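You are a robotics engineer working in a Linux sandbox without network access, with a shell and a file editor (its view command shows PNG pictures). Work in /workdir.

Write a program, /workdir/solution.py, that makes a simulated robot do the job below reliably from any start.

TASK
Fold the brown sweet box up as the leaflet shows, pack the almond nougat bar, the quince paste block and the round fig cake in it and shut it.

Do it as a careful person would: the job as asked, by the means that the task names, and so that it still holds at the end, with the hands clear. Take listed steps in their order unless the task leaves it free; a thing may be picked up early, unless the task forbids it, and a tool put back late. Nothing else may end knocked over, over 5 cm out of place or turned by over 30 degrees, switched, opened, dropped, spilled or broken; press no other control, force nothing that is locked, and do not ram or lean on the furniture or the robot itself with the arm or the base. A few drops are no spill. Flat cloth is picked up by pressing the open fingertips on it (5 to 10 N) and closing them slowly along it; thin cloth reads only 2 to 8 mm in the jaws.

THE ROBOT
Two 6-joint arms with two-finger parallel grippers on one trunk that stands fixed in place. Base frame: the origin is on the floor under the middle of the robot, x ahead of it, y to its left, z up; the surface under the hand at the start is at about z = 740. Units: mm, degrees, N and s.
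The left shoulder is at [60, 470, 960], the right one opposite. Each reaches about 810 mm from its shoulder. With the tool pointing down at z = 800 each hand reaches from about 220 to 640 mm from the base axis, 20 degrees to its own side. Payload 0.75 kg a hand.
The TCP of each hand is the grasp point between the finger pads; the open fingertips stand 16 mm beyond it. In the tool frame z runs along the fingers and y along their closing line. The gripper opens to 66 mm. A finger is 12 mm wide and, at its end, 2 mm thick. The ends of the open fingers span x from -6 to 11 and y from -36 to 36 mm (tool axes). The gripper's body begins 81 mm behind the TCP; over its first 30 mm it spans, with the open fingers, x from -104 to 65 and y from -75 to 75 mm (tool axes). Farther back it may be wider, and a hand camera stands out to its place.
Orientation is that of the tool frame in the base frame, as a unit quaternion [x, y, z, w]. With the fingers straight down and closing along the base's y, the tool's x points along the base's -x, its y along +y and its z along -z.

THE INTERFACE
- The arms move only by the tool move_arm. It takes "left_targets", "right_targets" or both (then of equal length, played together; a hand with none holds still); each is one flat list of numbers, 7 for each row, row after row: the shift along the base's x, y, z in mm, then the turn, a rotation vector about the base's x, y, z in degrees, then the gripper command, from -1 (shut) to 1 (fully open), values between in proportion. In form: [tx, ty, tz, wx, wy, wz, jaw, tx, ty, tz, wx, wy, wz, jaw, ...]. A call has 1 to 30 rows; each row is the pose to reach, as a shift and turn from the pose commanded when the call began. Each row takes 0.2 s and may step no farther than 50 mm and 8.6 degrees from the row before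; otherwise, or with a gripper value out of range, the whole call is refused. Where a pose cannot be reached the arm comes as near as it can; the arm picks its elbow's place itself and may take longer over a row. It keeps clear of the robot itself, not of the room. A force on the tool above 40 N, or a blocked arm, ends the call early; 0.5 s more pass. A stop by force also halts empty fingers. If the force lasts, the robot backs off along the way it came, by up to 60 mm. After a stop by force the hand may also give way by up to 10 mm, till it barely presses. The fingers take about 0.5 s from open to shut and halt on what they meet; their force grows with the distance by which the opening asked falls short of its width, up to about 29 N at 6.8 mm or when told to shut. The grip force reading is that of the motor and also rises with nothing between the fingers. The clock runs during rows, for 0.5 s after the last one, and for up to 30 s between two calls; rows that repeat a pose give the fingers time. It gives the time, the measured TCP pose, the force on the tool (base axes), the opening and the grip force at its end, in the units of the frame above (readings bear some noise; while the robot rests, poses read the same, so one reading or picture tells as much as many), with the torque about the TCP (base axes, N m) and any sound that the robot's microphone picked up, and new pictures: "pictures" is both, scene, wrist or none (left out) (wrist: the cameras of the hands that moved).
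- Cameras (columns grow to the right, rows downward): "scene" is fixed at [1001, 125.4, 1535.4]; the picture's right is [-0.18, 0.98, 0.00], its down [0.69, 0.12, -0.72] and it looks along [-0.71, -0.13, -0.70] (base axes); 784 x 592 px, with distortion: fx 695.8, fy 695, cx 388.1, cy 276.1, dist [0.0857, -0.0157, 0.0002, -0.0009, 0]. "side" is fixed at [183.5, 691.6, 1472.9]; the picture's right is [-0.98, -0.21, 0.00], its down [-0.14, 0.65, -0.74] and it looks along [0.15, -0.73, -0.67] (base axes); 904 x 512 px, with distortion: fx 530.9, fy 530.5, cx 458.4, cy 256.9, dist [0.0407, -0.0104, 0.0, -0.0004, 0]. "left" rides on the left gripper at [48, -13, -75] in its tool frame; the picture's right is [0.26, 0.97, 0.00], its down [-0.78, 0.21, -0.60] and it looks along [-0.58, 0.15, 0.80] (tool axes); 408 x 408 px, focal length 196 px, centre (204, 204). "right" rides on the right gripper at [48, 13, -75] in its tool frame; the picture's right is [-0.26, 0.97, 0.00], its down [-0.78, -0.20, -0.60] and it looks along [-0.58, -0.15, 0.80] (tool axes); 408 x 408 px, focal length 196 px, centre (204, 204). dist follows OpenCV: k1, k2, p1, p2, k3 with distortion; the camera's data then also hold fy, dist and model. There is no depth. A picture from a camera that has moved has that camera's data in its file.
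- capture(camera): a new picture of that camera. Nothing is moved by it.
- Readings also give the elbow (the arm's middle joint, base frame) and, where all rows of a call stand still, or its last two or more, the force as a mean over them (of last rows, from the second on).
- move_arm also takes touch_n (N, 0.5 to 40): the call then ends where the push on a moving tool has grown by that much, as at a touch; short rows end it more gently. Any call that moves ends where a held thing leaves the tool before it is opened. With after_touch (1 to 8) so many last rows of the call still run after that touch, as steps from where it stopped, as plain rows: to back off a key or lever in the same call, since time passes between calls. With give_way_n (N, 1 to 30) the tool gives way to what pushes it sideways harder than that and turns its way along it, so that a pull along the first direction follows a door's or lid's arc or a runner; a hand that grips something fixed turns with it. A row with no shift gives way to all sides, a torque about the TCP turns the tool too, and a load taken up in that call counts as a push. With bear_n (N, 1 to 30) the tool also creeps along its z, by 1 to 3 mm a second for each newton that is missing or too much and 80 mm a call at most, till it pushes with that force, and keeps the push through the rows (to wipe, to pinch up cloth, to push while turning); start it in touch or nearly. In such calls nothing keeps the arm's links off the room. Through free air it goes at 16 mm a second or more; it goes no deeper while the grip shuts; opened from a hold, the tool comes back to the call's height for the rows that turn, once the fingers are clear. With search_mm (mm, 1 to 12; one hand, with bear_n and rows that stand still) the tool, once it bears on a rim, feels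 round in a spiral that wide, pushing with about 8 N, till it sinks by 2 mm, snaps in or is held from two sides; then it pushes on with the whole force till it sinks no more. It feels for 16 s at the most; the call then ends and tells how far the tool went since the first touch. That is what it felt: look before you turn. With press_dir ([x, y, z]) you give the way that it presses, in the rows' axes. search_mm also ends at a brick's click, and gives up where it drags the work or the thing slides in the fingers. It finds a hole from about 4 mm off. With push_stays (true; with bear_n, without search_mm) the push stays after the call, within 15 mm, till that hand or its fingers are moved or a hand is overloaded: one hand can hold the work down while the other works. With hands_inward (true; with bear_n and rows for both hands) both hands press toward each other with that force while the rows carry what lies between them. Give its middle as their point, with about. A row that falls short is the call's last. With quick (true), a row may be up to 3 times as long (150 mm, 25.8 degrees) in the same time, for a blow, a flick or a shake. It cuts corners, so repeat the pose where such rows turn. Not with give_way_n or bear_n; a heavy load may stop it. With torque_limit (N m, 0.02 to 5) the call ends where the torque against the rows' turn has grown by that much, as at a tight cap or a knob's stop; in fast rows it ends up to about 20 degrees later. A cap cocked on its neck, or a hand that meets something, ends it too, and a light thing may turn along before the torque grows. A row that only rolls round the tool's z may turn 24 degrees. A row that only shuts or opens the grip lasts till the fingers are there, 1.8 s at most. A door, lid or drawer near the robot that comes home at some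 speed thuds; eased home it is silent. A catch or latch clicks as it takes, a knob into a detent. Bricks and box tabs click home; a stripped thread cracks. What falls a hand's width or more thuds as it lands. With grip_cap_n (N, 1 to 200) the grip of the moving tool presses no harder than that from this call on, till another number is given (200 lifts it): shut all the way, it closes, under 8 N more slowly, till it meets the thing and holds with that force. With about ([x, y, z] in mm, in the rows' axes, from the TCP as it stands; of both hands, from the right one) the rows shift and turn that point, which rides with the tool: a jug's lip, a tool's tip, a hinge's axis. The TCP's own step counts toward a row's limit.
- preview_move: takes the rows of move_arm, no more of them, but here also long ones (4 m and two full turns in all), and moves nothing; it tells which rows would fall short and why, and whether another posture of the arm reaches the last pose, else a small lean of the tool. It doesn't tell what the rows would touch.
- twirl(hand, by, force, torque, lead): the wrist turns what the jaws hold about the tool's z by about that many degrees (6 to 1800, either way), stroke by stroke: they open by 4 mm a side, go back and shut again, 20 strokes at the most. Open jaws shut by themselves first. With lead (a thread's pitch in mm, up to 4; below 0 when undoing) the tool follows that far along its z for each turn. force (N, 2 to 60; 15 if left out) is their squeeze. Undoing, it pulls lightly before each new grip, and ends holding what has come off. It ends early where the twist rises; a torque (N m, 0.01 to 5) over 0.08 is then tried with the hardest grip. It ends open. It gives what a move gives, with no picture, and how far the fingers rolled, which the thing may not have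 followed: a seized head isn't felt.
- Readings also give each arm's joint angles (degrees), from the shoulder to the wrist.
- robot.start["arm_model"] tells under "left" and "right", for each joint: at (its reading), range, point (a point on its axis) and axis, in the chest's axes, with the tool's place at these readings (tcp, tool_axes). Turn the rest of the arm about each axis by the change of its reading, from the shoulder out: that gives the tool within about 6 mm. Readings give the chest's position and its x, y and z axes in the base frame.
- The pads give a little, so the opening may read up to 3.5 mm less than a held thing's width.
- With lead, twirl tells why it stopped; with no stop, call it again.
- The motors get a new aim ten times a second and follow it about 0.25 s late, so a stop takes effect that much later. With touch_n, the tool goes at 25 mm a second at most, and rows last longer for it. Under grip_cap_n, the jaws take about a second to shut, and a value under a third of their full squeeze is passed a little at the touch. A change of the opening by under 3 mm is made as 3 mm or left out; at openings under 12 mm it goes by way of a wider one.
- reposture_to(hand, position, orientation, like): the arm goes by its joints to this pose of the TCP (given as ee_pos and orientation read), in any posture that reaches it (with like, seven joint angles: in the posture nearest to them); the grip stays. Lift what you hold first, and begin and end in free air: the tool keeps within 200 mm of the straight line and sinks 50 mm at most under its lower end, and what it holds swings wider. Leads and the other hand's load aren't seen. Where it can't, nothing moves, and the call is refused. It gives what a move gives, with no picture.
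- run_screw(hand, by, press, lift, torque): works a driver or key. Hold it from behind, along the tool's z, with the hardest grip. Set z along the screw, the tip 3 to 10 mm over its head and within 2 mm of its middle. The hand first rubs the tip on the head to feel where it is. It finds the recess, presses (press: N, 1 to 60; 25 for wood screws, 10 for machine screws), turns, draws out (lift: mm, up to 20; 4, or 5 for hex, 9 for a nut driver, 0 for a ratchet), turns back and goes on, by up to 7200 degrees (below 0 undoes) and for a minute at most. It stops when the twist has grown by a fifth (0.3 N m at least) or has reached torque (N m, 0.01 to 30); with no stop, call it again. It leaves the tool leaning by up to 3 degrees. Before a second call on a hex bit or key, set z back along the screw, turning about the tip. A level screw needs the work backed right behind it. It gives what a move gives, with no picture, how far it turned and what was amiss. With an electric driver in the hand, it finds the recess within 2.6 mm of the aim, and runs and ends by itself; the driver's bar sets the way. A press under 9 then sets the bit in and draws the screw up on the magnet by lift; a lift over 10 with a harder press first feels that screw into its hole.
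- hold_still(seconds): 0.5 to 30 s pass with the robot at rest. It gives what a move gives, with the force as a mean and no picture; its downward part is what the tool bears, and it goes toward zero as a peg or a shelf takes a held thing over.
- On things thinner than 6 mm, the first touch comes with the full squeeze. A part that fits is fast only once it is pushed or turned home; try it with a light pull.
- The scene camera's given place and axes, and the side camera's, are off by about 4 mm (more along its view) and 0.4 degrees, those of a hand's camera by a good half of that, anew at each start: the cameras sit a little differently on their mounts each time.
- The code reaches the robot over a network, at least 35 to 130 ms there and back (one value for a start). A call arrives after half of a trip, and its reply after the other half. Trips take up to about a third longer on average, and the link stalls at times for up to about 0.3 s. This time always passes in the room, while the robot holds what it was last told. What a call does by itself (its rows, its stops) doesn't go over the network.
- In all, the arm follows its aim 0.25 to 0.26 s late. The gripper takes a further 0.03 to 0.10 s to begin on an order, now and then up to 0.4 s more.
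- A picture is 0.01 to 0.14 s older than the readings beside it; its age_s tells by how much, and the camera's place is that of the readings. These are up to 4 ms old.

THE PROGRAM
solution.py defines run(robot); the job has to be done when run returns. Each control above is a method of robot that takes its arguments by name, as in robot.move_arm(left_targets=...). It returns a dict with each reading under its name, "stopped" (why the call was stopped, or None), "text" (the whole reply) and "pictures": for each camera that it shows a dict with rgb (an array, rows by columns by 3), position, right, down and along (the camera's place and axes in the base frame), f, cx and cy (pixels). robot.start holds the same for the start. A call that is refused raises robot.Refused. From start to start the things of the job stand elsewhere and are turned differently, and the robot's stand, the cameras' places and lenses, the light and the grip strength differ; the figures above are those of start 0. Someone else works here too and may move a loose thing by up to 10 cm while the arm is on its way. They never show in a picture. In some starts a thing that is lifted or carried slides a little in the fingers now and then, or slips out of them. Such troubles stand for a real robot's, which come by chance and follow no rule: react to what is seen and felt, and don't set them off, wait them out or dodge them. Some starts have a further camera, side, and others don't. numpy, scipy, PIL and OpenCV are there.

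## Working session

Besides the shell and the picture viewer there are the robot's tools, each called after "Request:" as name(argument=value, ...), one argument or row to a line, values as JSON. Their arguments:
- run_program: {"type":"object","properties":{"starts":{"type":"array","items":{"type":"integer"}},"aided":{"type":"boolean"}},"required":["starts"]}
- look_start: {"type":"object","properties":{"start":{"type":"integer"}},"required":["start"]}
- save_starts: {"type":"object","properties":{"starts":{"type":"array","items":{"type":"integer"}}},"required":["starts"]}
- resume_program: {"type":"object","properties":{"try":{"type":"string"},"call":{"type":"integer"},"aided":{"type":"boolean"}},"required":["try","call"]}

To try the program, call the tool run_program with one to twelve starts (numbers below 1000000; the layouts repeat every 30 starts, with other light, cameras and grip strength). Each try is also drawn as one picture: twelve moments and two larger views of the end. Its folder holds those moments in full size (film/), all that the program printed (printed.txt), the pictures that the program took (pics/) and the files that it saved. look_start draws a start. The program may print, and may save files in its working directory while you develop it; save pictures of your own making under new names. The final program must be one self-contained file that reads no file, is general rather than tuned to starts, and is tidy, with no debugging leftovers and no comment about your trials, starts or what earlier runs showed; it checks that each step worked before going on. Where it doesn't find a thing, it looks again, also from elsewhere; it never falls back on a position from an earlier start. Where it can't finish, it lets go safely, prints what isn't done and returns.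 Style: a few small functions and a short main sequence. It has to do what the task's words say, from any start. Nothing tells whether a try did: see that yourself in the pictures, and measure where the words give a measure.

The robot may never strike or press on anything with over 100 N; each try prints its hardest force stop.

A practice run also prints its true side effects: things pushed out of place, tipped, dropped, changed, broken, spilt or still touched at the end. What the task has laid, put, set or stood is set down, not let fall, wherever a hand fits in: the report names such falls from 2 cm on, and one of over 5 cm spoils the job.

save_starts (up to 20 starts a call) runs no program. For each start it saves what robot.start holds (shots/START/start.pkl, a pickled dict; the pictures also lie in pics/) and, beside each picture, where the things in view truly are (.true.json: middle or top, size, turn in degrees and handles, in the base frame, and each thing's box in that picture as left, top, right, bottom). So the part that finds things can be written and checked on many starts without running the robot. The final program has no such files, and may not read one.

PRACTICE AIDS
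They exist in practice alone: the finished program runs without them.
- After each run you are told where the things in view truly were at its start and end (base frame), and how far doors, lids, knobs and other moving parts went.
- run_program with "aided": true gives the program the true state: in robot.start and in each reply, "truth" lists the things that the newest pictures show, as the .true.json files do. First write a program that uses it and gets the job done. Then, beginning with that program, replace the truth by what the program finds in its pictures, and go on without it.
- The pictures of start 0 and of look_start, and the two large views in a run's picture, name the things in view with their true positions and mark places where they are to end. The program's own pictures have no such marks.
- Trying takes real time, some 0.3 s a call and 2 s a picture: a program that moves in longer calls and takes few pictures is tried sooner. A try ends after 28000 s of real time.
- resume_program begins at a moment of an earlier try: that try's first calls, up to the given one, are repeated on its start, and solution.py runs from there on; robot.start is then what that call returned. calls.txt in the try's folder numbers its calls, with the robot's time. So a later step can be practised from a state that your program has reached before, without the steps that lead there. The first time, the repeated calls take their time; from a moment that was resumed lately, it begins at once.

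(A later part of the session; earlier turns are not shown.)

```bash
cd /workdir && sed -n 950,1423p solution.py
```

```text
        """The aims of a swing in which the fingertip creeps from the panel's edge to the radius `grip`."""
        return [at(angle, np.interp(angle, [10, 90], [width, grip]), np.interp(angle, [30, 60, 100], [9, 5, 0]),
                   np.interp(angle, [120, 154], [3, press]), np.interp(angle, [40, 85], [13, lean]),
                   np.interp(angle, [30, 80], [22, roll]), above=np.interp(angle, [30, 70], [-5, 0]))
                for angle in angles]

    def feel_edge(self, arm):
        """A finger that has lost the edge runs on ahead of its aim, for nothing takes its push."""
        ahead = (apply(arm.true, TIP) - apply(arm.aim.T, TIP)) @ unit(arm.aim.force * [1, 1, 0])
        if ahead > 7:
            raise Failed("the finger slipped off the edge")

    def crease(self, arm, fold, crease, out, width, beside, bend, flip=1, lean=13, roll=22, press=3):
        """Bend a flat panel well past upright and hold it there, so that it springs back to upright."""
        at = self.swing(arm, fold, np.array(crease, float), out, width, beside, flip)
        self.work(arm, self.arc(at, width, np.linspace(12, 60, 5), width - 8, lean, roll), speed=6)
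        self.work(arm, self.arc(at, width, np.linspace(75, bend, 7), width - 8, lean, roll, press), speed=8)
        self.rig.wait(5)
        easing = np.linspace(bend - 15, bend * 0.45, 5)
        self.work(arm, [at(angle, width - 7, 0, 0, lean, roll) for angle in easing], speed=12)
        self.world.expect(**{fold: (SET * bend, 6)})
        self.rig.go(arm, pose(p=60 * Z) @ arm.aim.T)
        self.confirm(arm, **{fold: (SET * bend - 12, 115)})

    def side_wall(self, side):
        """Raise the far (1) or the near (-1) side wall."""
        if side > 0:
            outward = np.clip(340 - apply(self.world.box, 205 * Y)[0], 0, 90)
            self.place(max(355, self.table.edge(-70 * self.sense) + 75), -115, 0, lid_spot=(outward, 205, 15))
        else:
            self.place(max(420, self.table.edge(-80 * self.sense) + 165), 0, 10)
        self.hold(self.lidder, -40 * side, 45)
        self.world.expect(**{self.name(ear, side): (-21, 4) for ear in ("earF", "earB")})
        self.crease(self.fronter, self.name("side", side), [91.5 * side, -55, 0], side * X, 53, -Y, 154, press=18)

    def ear(self, arm, fold, side, end):
        """Take an ear loosely between the fingers and turn it round its crease, well past square."""
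        start, bend = max(self.world.angles[fold], -12), 157 if end > 0 else 142

        def at(angle, gap, above=0):
            turn, out = rot(Z, side * end * angle), np.interp(angle, [100, 140], [0, end > 0])
            return self.aim([side * 91.5, end * 93, 20 + 14 * out + above] + turn @ ((42 + 8 * out) * end * Y),
                            turn @ rot(Z, -90 * side * end) @ DOWN, gap)

        self.rig.travel({arm: at(start, 56)})
        self.work(arm, [at(start, 7)], rest=2)
        self.work(arm, [at(angle, 7) for angle in np.linspace(start + 15, bend, 9)])
        self.rig.wait(3)
        self.work(arm, [at(bend - 25, 10), at(85, 20), at(80, 40), at(80, 40, 65)])
        self.world.expect(**{fold: (SET * bend, 6)})

    def ears(self, end):
        """Turn in the two ears at the back (1) or at the front (-1)."""
        arm, kind = (self.lidder, "earB") if end > 0 else (self.fronter, "earF")
        folds = {self.name(kind, side): side for side in (1, -1)}
        self.place(*MIDWAY, slack=18 if end > 0 else 12)
        self.rig.park(arm)
        self.hold(self.other(arm), *((0, -150, 15) if end > 0 else (0, 125, 20)))
        self.rig.in_work = list(folds)
        for fold, side in folds.items():
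            if self.world.angles[fold] < 55:
                self.ear(arm, fold, side, end)
        self.confirm(arm, **dict.fromkeys(folds, (55, 110)))

    def front_wall(self):
        """Break the front crease, so that the wall stays half raised."""
        self.place(*MIDWAY, (0, 20, 8), slack=24)
        self.hold(self.lidder, 5, 140, 22)
        at = self.swing(self.fronter, "front", -96.5 * Y, -Y, 112, X, -1)
        self.work(self.fronter, self.arc(at, 112, np.linspace(6, 104, 13), 92), speed=8)
        self.rig.wait(2)
        self.work(self.fronter, [at(70, 100), at(50, 104), at(35, 125), at(45, 150)], speed=12)
        self.world.expect(front=(47, 8), top=(2, 3), inner=(1, 3))
        self.confirm(self.fronter, front=(35, 75))

    def straighten(self, side):
        """Push a side wall upright, so that its ear lies level behind the front wall."""
        at = self.pad(np.array([91.5 * side, -55, 0]), side * X, -Y)
        self.rig.travel({self.fronter: at(60, 50, lean=9)}, 100)
        self.work(self.fronter, [at(75, 44, lean=9), at(94, 44, 0, 1.5), at(70, 46, lean=9)], speed=6)

    def astride(self, y, z, lean, gap, push=(0, 0)):
        """The aim of the front hand astride the front wall, with the inner fingertip at a place."""
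        return self.aim([0, y, z], tilted(-Y, lean) @ DOWN, gap, (0, *push), TIP + gap / 2 * Y)

    def roll_in(self):
        """One finger rolls the inner wall over and down while the other backs the front wall; then they pinch both."""
        arm, at = self.fronter, self.astride
        if self.world.angles["inner"] < 20:
            way = [at(-205, 62, 35, 54), at(-150, 75, 35, 54), at(-120, 92, 35, 54), at(-99, 98, 35, 54, (3, 0)),
                   at(-78, 96, 35, 54, (3, -1)), at(-61, 86, 35, 54, (2, -2))]
        else:
            way = [self.poke(arm, [0, y, z], 55, OPEN) for y, z in ((-175, 30), (-126, 30), (-99, 40))]
        self.rig.travel({arm: way[0]}, 125)
        self.rig.look(arm)
        self.work(arm, way[1:], speed=6)
        self.world.expect(front=(50, 8), top=(45, 8), inner=(55, 8))
        self.work(arm, [at(-53, 72, 32, 55, (1, -3)), at(-52, 55, 25, 52, (0, -4)), at(-54, 38, 17, 47, (0, -4)),
                        at(-60, 24, 8, 40, (0, -4)), at(-68, 14, -3, 35, (0, -4)), at(-73, 11, -14, 37, (-3, -3)),
                        at(-73, 13, -14, 37, (-4, 0))], speed=4)
        for push in (9, 13, 16):
            self.work(arm, [at(-77, 13, -14, 26, (-push, 0)), at(-83, 14, -14, 18, (-push, 0)),
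                            at(-88, 15, -14, 17, (-push, 0)).shut(), at(-88, 16, -10, 15, (-push / 2, 0)).shut(),
                            at(-88, 17, 0, 10).shut()], speed=1, rest=1)
            if arm.width < 10.5:
                return
            self.work(arm, [at(-73, 13, -14, 37, (-4, 0))], speed=4, rest=2)
        raise Failed("the tabs are stuck on the bottom")

    def seat_tabs(self):
        """Stroke the loosely held inner wall down; if its tabs don't click, the other hand presses on its top."""
        H, F = self.lidder, self.fronter

        def stroke(z, press):
            return self.aim([0, -93, z], tilted(X, 20) @ DOWN, 0, -press * Z)

        def rim(y, z, press=0):
            return self.aim([-70, y, z], rot(Z, 40) @ tilted(Y, 35) @ DOWN, 0, -press * Z)

        self.work(F, [F.aim], rest=4, grip_cap_n=7)
        self.work(F, [stroke(18, 0), stroke(9, 10), stroke(10, 3)], speed=2)
        for y in (-92, -88, -97, -90):
            if self.rig.clicks < 2:
                self.rig.travel({H: rim(y, 68)})
                self.rig.move({H: [rim(y, 57), rim(y, 55, 25)]}, speed=4)
                self.rig.move({H: [H.aim] * 2, F: [stroke(9, 10), stroke(10, 3)]}, speed=1, rest=6)
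                self.rig.move({H: [rim(y, 57), rim(y, 68)]}, speed=8)
        if self.rig.clicks < 2:
            self.hold(H, 5, 140, 22)
            raise Failed("the tabs did not click")
        self.work(F, [Aim(F.aim.T, 40)], rest=3, grip_cap_n=200)
        self.rig.park()

    def inner_wall(self):
        """Roll the inner wall over the front ears and lock its tabs in the bottom."""
        if not self.lidder.aim.force.any():
            self.place(*MIDWAY, (0, 20, 8), slack=24)
            self.hold(self.lidder, 5, 140, 22)
        for side in (1, -1):
            self.straighten(side)
        self.roll_in()
        self.seat_tabs()
        locked = dict.fromkeys(("front", "earFL", "earFR", "sideL", "sideR"), (90, 0.5))
        self.world.expect(top=(85, 0.5), inner=(94, 0.5), **locked)

    def back_wall(self):
        """Scoop the lid up between the fingers, draw the back wall upright by it, and lay it down again."""
        arm, hinge = self.lidder, 96.5 * Y

        def at(angle, radius, lean, gap, pull=0, finger=1):
            return self.aim(hinge + rot(X, angle) @ [0, radius, -finger * CARD / 2], tilted(Y, lean) @ DOWN, gap,
                            rot(X, angle) @ (pull * Y), TIP + finger * gap / 2 * Y)

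        self.place(*MIDWAY, (0, -20, 20), slack=26)
        self.rig.park(arm)
        self.hold(self.fronter, 0, 20, 25)
        pad = self.swing(arm, "back", hinge, Y, 280, X, -1)
        self.work(arm, [pad(0, 277, 9, -2, 32, 16), pad(0, 270, 4, -1, 48, 4), at(2, 250, 50, OPEN)], speed=4)
        self.work(arm, [at(18, 240, 50, OPEN), at(30, 222, 50, 36), at(32, 205, 50, 16)], speed=16)
        self.work(arm, [at(32, 205, 50, 0)], rest=6, grip_cap_n=11)
        self.work(arm, [at(angle, 216, 94 - angle, 0, 9) for angle in np.linspace(40, 100, 7)], speed=11, batch=1)
        if arm.width < CARD / 3:
            raise Failed("the fingers have missed the lid")
        self.work(arm, [at(99, 216, -5, 14)], rest=3, grip_cap_n=200)
        self.work(arm, [at(angle, 216, 90 - angle, 14) for angle in np.linspace(85, 40, 5)], speed=16)
        self.work(arm, [at(angle, 228, lean, OPEN, finger=-1)
                        for angle, lean in ((35, 45), (20, 20), (0.5, -3))], speed=16)
        self.rig.travel({arm: self.resting(arm, 0, 380, 10, z=110)})
        self.world.expect(back=(1, 1), lid=(3, 2), flap=(2, 4))

    def hold_lid(self, side):
        """Bring the far (1) or the near (-1) wing within reach and hold the lid down."""
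        if side > 0:
            self.place(max(360, self.table.edge(0) + 65), -140, 0, (0, -20, 20), (0, 250, 10))
        else:
            self.place(max(400, self.table.edge(70 * self.sense) + 112), -235, -10, (0, 170), (0, 330, 20))
        self.rig.travel({self.lidder: self.resting(self.lidder, 0, 380, 10, z=110)})
        self.hold(self.fronter, -20 * side, 187)

    def wing(self, side):
        self.hold_lid(side)
        self.crease(self.lidder, self.name("wing", side), [87 * side, 280, 0], side * X, 44.5, Y,
                    *((168, -1, 25, 22) if side > 0 else (164, -1, 22, 18)))

    def flap(self):
        if not self.fronter.aim.force.any():
            self.hold_lid(-1)
        self.crease(self.lidder, "flap", [0, 332.5, 0], Y, 44, -X, 122, 1, 32, 8)

    def poke(self, arm, point, lean, gap=0, force=(0, 0, 0), finger=1):
        """The aim of a hand that leans toward its own end of the box, with its lower fingertip at a point."""
        back = Y if arm is self.lidder else -Y
        return self.aim(point, tilted(back, lean) @ DOWN, gap, force, TIP + finger * gap / 2 * back)

    def fence(self, y, z, tilt=40, force=(0, 0, 0)):
        """The aim of the front hand with both fingertips side by side at a place on the box's middle line."""
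        return self.aim([0, y, z], tilted(-Y, tilt) @ facing(-Z, X), OPEN, force, TIP + 5.5 * X)

    def lift_lid(self):
        """Lift the lid from under its flap till the back wall stands, while the other hand keeps the box in place."""
        arm = self.lidder

        def at(angle, radius, lean, push=0):
            return self.poke(arm, 96.5 * Y + rot(X, angle) @ (radius * Y), lean, 0, -push * Y)

        self.rig.in_work = ["back", "lid"]
        self.rig.travel({arm: at(18, 280, 44), self.fronter: self.fence(-130, 90)})
        self.confirm(arm, self.fronter)
        self.rig.travel({arm: at(3, 280, 44), self.fronter: self.fence(-120, 42)})
        self.rig.move({arm: [at(1.5, 256, 44), at(0.3, 246, 45)],
                       self.fronter: [self.fence(-108, 42), self.fence(-98.5, 42)]}, speed=5)
        self.rig.move({arm: [at(0.2, 233, 45, 2)]}, speed=4)
        self.rig.move({arm: [at(4, 230, 54, 2), at(9, 223, 63, 1), at(14, 210, 70)]}, speed=5)
        self.rig.move({arm: [at(20, 195, 70), at(36, 185, 70), at(54, 172, 70)]}, speed=12)
        stages = (44, 18, 0), (50, 20, OPEN), (63, 25, OPEN), (76, 31, OPEN), (86, 36, OPEN)
        self.rig.move({arm: [self.poke(arm, outside("lid", 57, back=back, lid=lid), 66, gap, finger=-1)
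                             for back, lid, gap in stages]}, speed=6)
        self.world.expect(back=(90, 1), lid=(24, 5))
        self.confirm(back=(65, 112))
        self.world.expect(back=(90, 1))

    def roll_lid(self, opening, clamp=0):
        """The aim of the hand that backs the back wall with one finger and lowers the lid with the other."""
        return self.poke(self.lidder, [0, 98.5, 40], opening + 11.5, OPEN, -clamp * Y)

    def tuck_flap(self):
        """Lower the lid while the front hand bends its flap in behind the front wall."""
        H, F, roll = self.lidder, self.fronter, self.roll_lid

        def on_flap(opening, flap, off=0):
            _, y, z = outside("flap", 24, off, back=90, lid=88 - opening, flap=flap)
            return self.fence(y, z, 50, (flap - 60) / 18 * Y)

        self.rig.move({H: [roll(a, 4) for a in np.linspace(52, 24, 8)] + [roll(24)],
                       F: [self.fence(-98.5, 42, force=4 * Y)] * 8 + [self.fence(-98.5, 42)]})
        self.rig.move({F: [self.fence(-130, 70), self.fence(-125, 115, 50), on_flap(24, 60, 10)]}, speed=12)
        self.rig.move({F: [on_flap(24, a) for a in np.linspace(65, 106, 5)]}, speed=3)
        steps = np.linspace(22, 9, 7)
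        self.rig.move({F: [on_flap(a, 106) for a in steps], H: [roll(a) for a in steps]}, speed=4)

    def press_home(self):
        """Press the lid down, and then the top of the front wall."""
        H, F, at = self.lidder, self.fronter, self.fence
        self.rig.move({F: [at(-108, 70, 45), at(-108, 115, 25), at(-72, 110, 15)]}, speed=10)
        self.rig.move({F: [at(-72, 58, 15), at(-72, 57, 15, -5 * Z)], H: [self.roll_lid(3)] * 2}, speed=4)
        self.rig.wait(3)
        self.rig.move({F: [at(-72, 66, 15), at(-85, 66, 0), at(-85, 55, 0), at(-85, 54, 0, -26 * Z)]}, speed=4)
        self.rig.wait(4)
        self.rig.move({H: [self.poke(H, [0, 112, 60], 20, OPEN)]}, speed=5)
        self.rig.travel({H: self.poke(H, [0, 150, 115], 45, OPEN), F: at(-90, 115, 30)}, 110)

    def shut(self):
        self.lift_lid()
        self.tuck_flap()
        self.press_home()
        self.world.expect(back=(89, 1), lid=(90, 2), flap=(87, 1), top=(90, 1), inner=(90, 1))
        self.confirm(self.lidder, self.fronter, lid=(84, 100), flap=(55, 130))
        self.rig.park()


# ------------------------------------------------------------------ the sweets

BODY = np.array([(x, side * y, z) for side in (1, -1) for x, y, z in (
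    (-36, 76, -76), (22, 76, -76), (-110, 22, -88), (-110, 22, -135), (60, 23, -72), (-33, 62, -42), (28, 62, -42))])
STAND = 210, 858  # the gripper's body keeps beyond this x or above this z
BACK = pose(p=-70 * Z)  # from a grip to where the hand's camera shows all of the sweet


def intrusion(T, points):
    """How deep the deepest of these points lies in the wedge that the open fingers fill at a tool pose."""
    x, y, z = np.abs(apply(inv(T), points) - TIP).T
    return np.minimum(10 + 0.42 * z - x, 37 + 0.46 * z - y).max(initial=0)


class Packer:
    """Finds the sweets and moves them."""

    def __init__(self, rig):
        self.rig, self.world, self.table = rig, rig.world, None
        self.sweets = [
            Sweet("round fig cake", (54, 54, 22), [0, -1, -1, 0.3, -1, 1.5], 4, (-28, 47)),
            Sweet("quince paste block", (75, 48, 22), [0, -1, -1, 0, 1, -1], 5.5, (-30, -33)),
            Sweet("almond nougat bar", (115, 42, 20), [0, -1, -1, 1, -1, -1], 5.5, (34, 0)),
        ]

    def seek(self, *sweets):
        """Search the whole table for these sweets, from every viewpoint; gives the pictures."""
        views = [view for viewpoint in VIEWPOINTS[::-1] for view in self.rig.views(*self.rig.perch(viewpoint))]
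        self.rig.park()
        for sweet in sweets:
            if sweet.search(self.world, views, Tabletop.MIDDLE, 720) < 0.56:
                raise Failed(f"the {sweet.name} is not to be seen")
        return views

    def survey(self):
        self.table = Tabletop(self.world, [view for view in self.seek(*self.sweets) if view.name in HANDS], self.sweets)

    def reaches(self, arm, T):
        body = apply(T, BODY)
        if ((body[:, 0] < STAND[0]) & (body[:, 2] < STAND[1])).any() or body[:, 2].min() < TABLE + 12:
            return False
        postures = map(arm.posture, (T, pose(p=75 * Z) @ T, raised(T @ BACK, 85)))
        return all(q is not None and arm.chain.margin(q) > 3 and q[4] > 12 for q in postures)

    def grips(self, sweet, ends):
        """The ways to take a sweet to one of these ends: how awkward each is, and the tool's first and last pose."""
        turns = [(turn, 0) for turn in range(0, 360, 30)] if sweet.round else product((0, 180), (0, 20, -20))
        offsets = [0] if sweet.round else [0, 14, -14]
        edges = np.hstack([np.linspace(part, np.roll(part, 1, 0), 20) for part in outlines(self.world.frames)])
        walls = edges[edges[..., 2] > TABLE + 25]
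        for (turn, askew), lean, tilt, off in product(turns, range(-45, 46, 15), (0, 10, -10), offsets):
            R = rot(Y, lean) @ rot(X, tilt) @ DOWN
            grip = pose(R, [off, 0, 1.5 + 0.4 * abs(tilt)] - R @ (TIP - 7 * Z))
            start = sweet.pose @ pose(rot(Z, turn + askew))
            crooked = abs(lean) + 2.5 * abs(tilt) + 2 * abs(askew) + 2 * abs(off)
            for end in ends(start):
                body = np.vstack([apply(T @ grip, BODY) for T in (start, end)])
                overhang = self.table.depth[self.table.cells(body)] - 0.15 * (body[:, 2] - TABLE)
                clash = max(intrusion(start @ grip, walls), *overhang)
                yield crooked + 3 * clash - 2 * start[:3, 0] @ end[:3, 0], start @ grip, end @ grip

    def grasp(self, sweet, ends):
        """The hand, and the least awkward poses within its reach that take a sweet to one of these ends."""
        arm = self.rig.arms["left" if sweet.middle[1] > 0 else "right"]
        for _, start, end in sorted(self.grips(sweet, ends), key=lambda grip: grip[0]):
            if self.reaches(arm, start) and self.reaches(arm, end):
                return arm, start, end
        sweet.lost = True
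        raise Failed(f"the {sweet.name} is out of reach")

    def hover(self, arm, T, sweet, slack):
        """Look at a sweet from a pose over it; tells whether it still lies where it was last seen."""
        self.rig.travel({arm: Aim(T, OPEN)})
        was, heading = sweet.middle, sweet.yaw
        sweet.search(self.world, [self.rig.view(arm.hand)], was, 120)
        turned = (sweet.yaw - heading + 90) % 180 - 90
        return not sweet.lost and np.linalg.norm([*(sweet.middle - was), turned / 2]) < slack

    def take(self, sweet, ends):
        """Come down on a sweet in two stages, looking at it from each, and grip it; gives the hand and its end pose."""
        for _ in range(5):
            if sweet.lost:
                self.seek(sweet)
            arm, start, _ = self.grasp(sweet, ends)
            if not self.hover(arm, start @ BACK, sweet, 15):
                continue
            arm, start, end = self.grasp(sweet, ends)
            if self.hover(arm, pose(p=28 * Z) @ start, sweet, 8):
                self.rig.go(arm, start, speed=8)
                self.rig.go(arm, start, 0, rest=9, grip_cap_n=sweet.grip)
                if abs(arm.width - sweet.width + 2) < 7:
                    return arm, end
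                self.rig.go(arm, start, OPEN, rest=3)
        raise Failed(f"the {sweet.name} could not be gripped")

    def bring(self, arm, end, height):
        """Lift what a hand holds and take it over its end pose, keeping it low till it nears the box."""
        low = pose(p=28 * Z) @ arm.aim.T
        self.rig.go(arm, low, speed=8)
        way = [pose(p=share * (end - low)[:3, 3] * [1, 1, 0]) @ low for share in np.linspace(0, 1, 20)]
        card = cv2.convexHull(np.float32(np.vstack(outlines(self.world.frames))[:, :2]))
        way = takewhile(lambda T: cv2.pointPolygonTest(card, T[:2, 3].tolist(), True) < -85, way)
        clear = takewhile(lambda T: self.reaches(arm, T), way)
        self.rig.travel({arm: Aim([low, *clear][-1], 0)}, 0)
        self.rig.travel({arm: Aim(raised(end, height), 0)}, height)

    def set_down(self, arm, sweet, end):
        self.rig.go(arm, pose(p=22 * Z) @ end)
        self.rig.go(arm, pose(p=-Z) @ end, speed=6, rest=1)
        if arm.width < sweet.width - 9:
            raise Failed(f"the {sweet.name} slipped out")
        self.rig.go(arm, arm.aim.T, min(sweet.width + 12, OPEN), rest=3)
        self.rig.go(arm, pose(p=70 * Z) @ end, speed=12, grip_cap_n=200)
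        self.rig.go(arm, arm.aim.T, OPEN, rest=1)
        sweet.search(self.world, [self.rig.view(arm.hand)], end[:3, 3], 60)

    def carry(self, sweet, ends, into_box=False):
        """Move a sweet; if that goes wrong while it is still held, put it back."""
        arm, end = self.take(sweet, ends)
        start, box = arm.aim.T, self.world.box
        try:
            self.bring(arm, end, 72 if into_box else 33)
            if into_box and self.rig.look(arm) > 6:
                end = self.world.box @ inv(box) @ end
                self.rig.travel({arm: Aim(raised(end, 72), 0)}, 72)
            self.set_down(arm, sweet, end)
        except Failed:
            self.rig.wait(1.5)
            sweet.middle = np.array([*arm.true[:2, 3], sweet.middle[2]])
            if abs(arm.width - sweet.width + 2) < 7:
                self.rig.travel({arm: Aim(pose(p=22 * Z) @ start, 0)}, 72)
                self.set_down(arm, sweet, start)
            raise

    def set_aside(self, sweet):
        """Move a sweet out of the strip in which the blank is worked, to where it is easy to reach."""
        def spare(points):
            x, y = points[..., 0], points[..., 1]
            lidward = y * np.sign(self.world.box[0, 0])
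            apart = np.max([-365 - lidward, lidward - 425, x - 570, np.minimum(x - 480, lidward - 340)], 0)
            return np.min([apart - sweet.radius, 560 - np.hypot(x - 60, np.abs(y) - 470), x - 265], 0)

        if spare(sweet.middle) > -10:
            return
        points = np.stack(np.meshgrid(range(200, 700, 10), range(-700, 700, 10), sweet.middle[2:]), -1).reshape(-1, 3)
        points = points[points[:, 1] * sweet.middle[1] > 0]
        room = np.min([spare(points), self.table.room[self.table.cells(points)] - sweet.radius - 20] + [
            np.linalg.norm(points - other.middle, axis=1) - other.radius - sweet.radius - 15
            for other in self.sweets if other is not sweet], 0)
        goal = points[np.argmax(10 * np.minimum(room, 10) - np.linalg.norm(points - sweet.middle, axis=1))]
        self.carry(sweet, lambda start: [pose(rot(Z, turn) @ start[:3, :3], goal) for turn in (0, 60, -60)])

    def berth(self, sweet):
        """The pose in the box that a sweet is to have."""
        box = self.world.box
        turn = rot(Z, self.world["box"][5] + (0 if box[0, 0] > 0 else 180))
        return pose(turn @ rot(Z, 90), apply(box, [0, 3, (CARD + sweet.height) / 2]) + turn @ sweet.spot)

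    def pack(self, sweet):
        self.rig.look(*self.rig.perch())
        self.rig.park()
        self.carry(sweet, lambda start: [self.berth(sweet) @ pose(rot(Z, turn)) for turn in (0, 180)], into_box=True)
        if sweet.lost or np.linalg.norm(sweet.middle - self.berth(sweet)[:3, 3]) > 14:
            raise Failed(f"the {sweet.name} is not in its place")


# ------------------------------------------------------------------ the job


def steps(rig, packer):
    """The job's steps in their order: what each does, its function and its arguments."""
    yield "finding the blank", rig.find_blank
    yield "finding the sweets", packer.survey
    for sweet in packer.sweets:
        yield f"setting the {sweet.name} aside", packer.set_aside, sweet
    job = Job(rig, packer.table)
    yield "raising the far side wall", job.side_wall, 1
    yield "raising the near side wall", job.side_wall, -1
    yield "turning in the front ears", job.ears, -1
    yield "turning in the back ears", job.ears, 1
    yield "raising the front wall", job.front_wall
    yield "rolling in the inner wall", job.inner_wall
    yield "raising the back wall", job.back_wall
    yield "folding the far wing", job.wing, 1
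    yield "folding the near wing", job.wing, -1
    yield "folding the flap", job.flap
    yield "bringing the box between the hands", job.place, 362, 0, 0, (0, -20, 20), (0, 260, 20)
    for sweet in packer.sweets:
        yield f"packing the {sweet.name}", packer.pack, sweet
    yield "shutting the lid", job.shut


def attempt(rig, what, step, *arguments):
    """Do a step, clearing the hands and looking anew after each failure; tells whether it got done."""
    for tries in range(4):
        try:
            if tries:
                rig.look(*rig.perch(), shift=5, folds=rig.in_work)
                rig.park()
            step(*arguments)
            return True
        except (Failed, rig.robot.Refused) as trouble:
            print(f"While {what}: {trouble}.")
            rig.withdraw()
    return False


def run(robot):
    rig = Rig(robot)
    for what, *step in steps(rig, Packer(rig)):
        if not attempt(rig, what, *step):
            print(f"Not done: {what}, and all that comes after it.")
            return
    print("The box is folded, packed and shut.")
```

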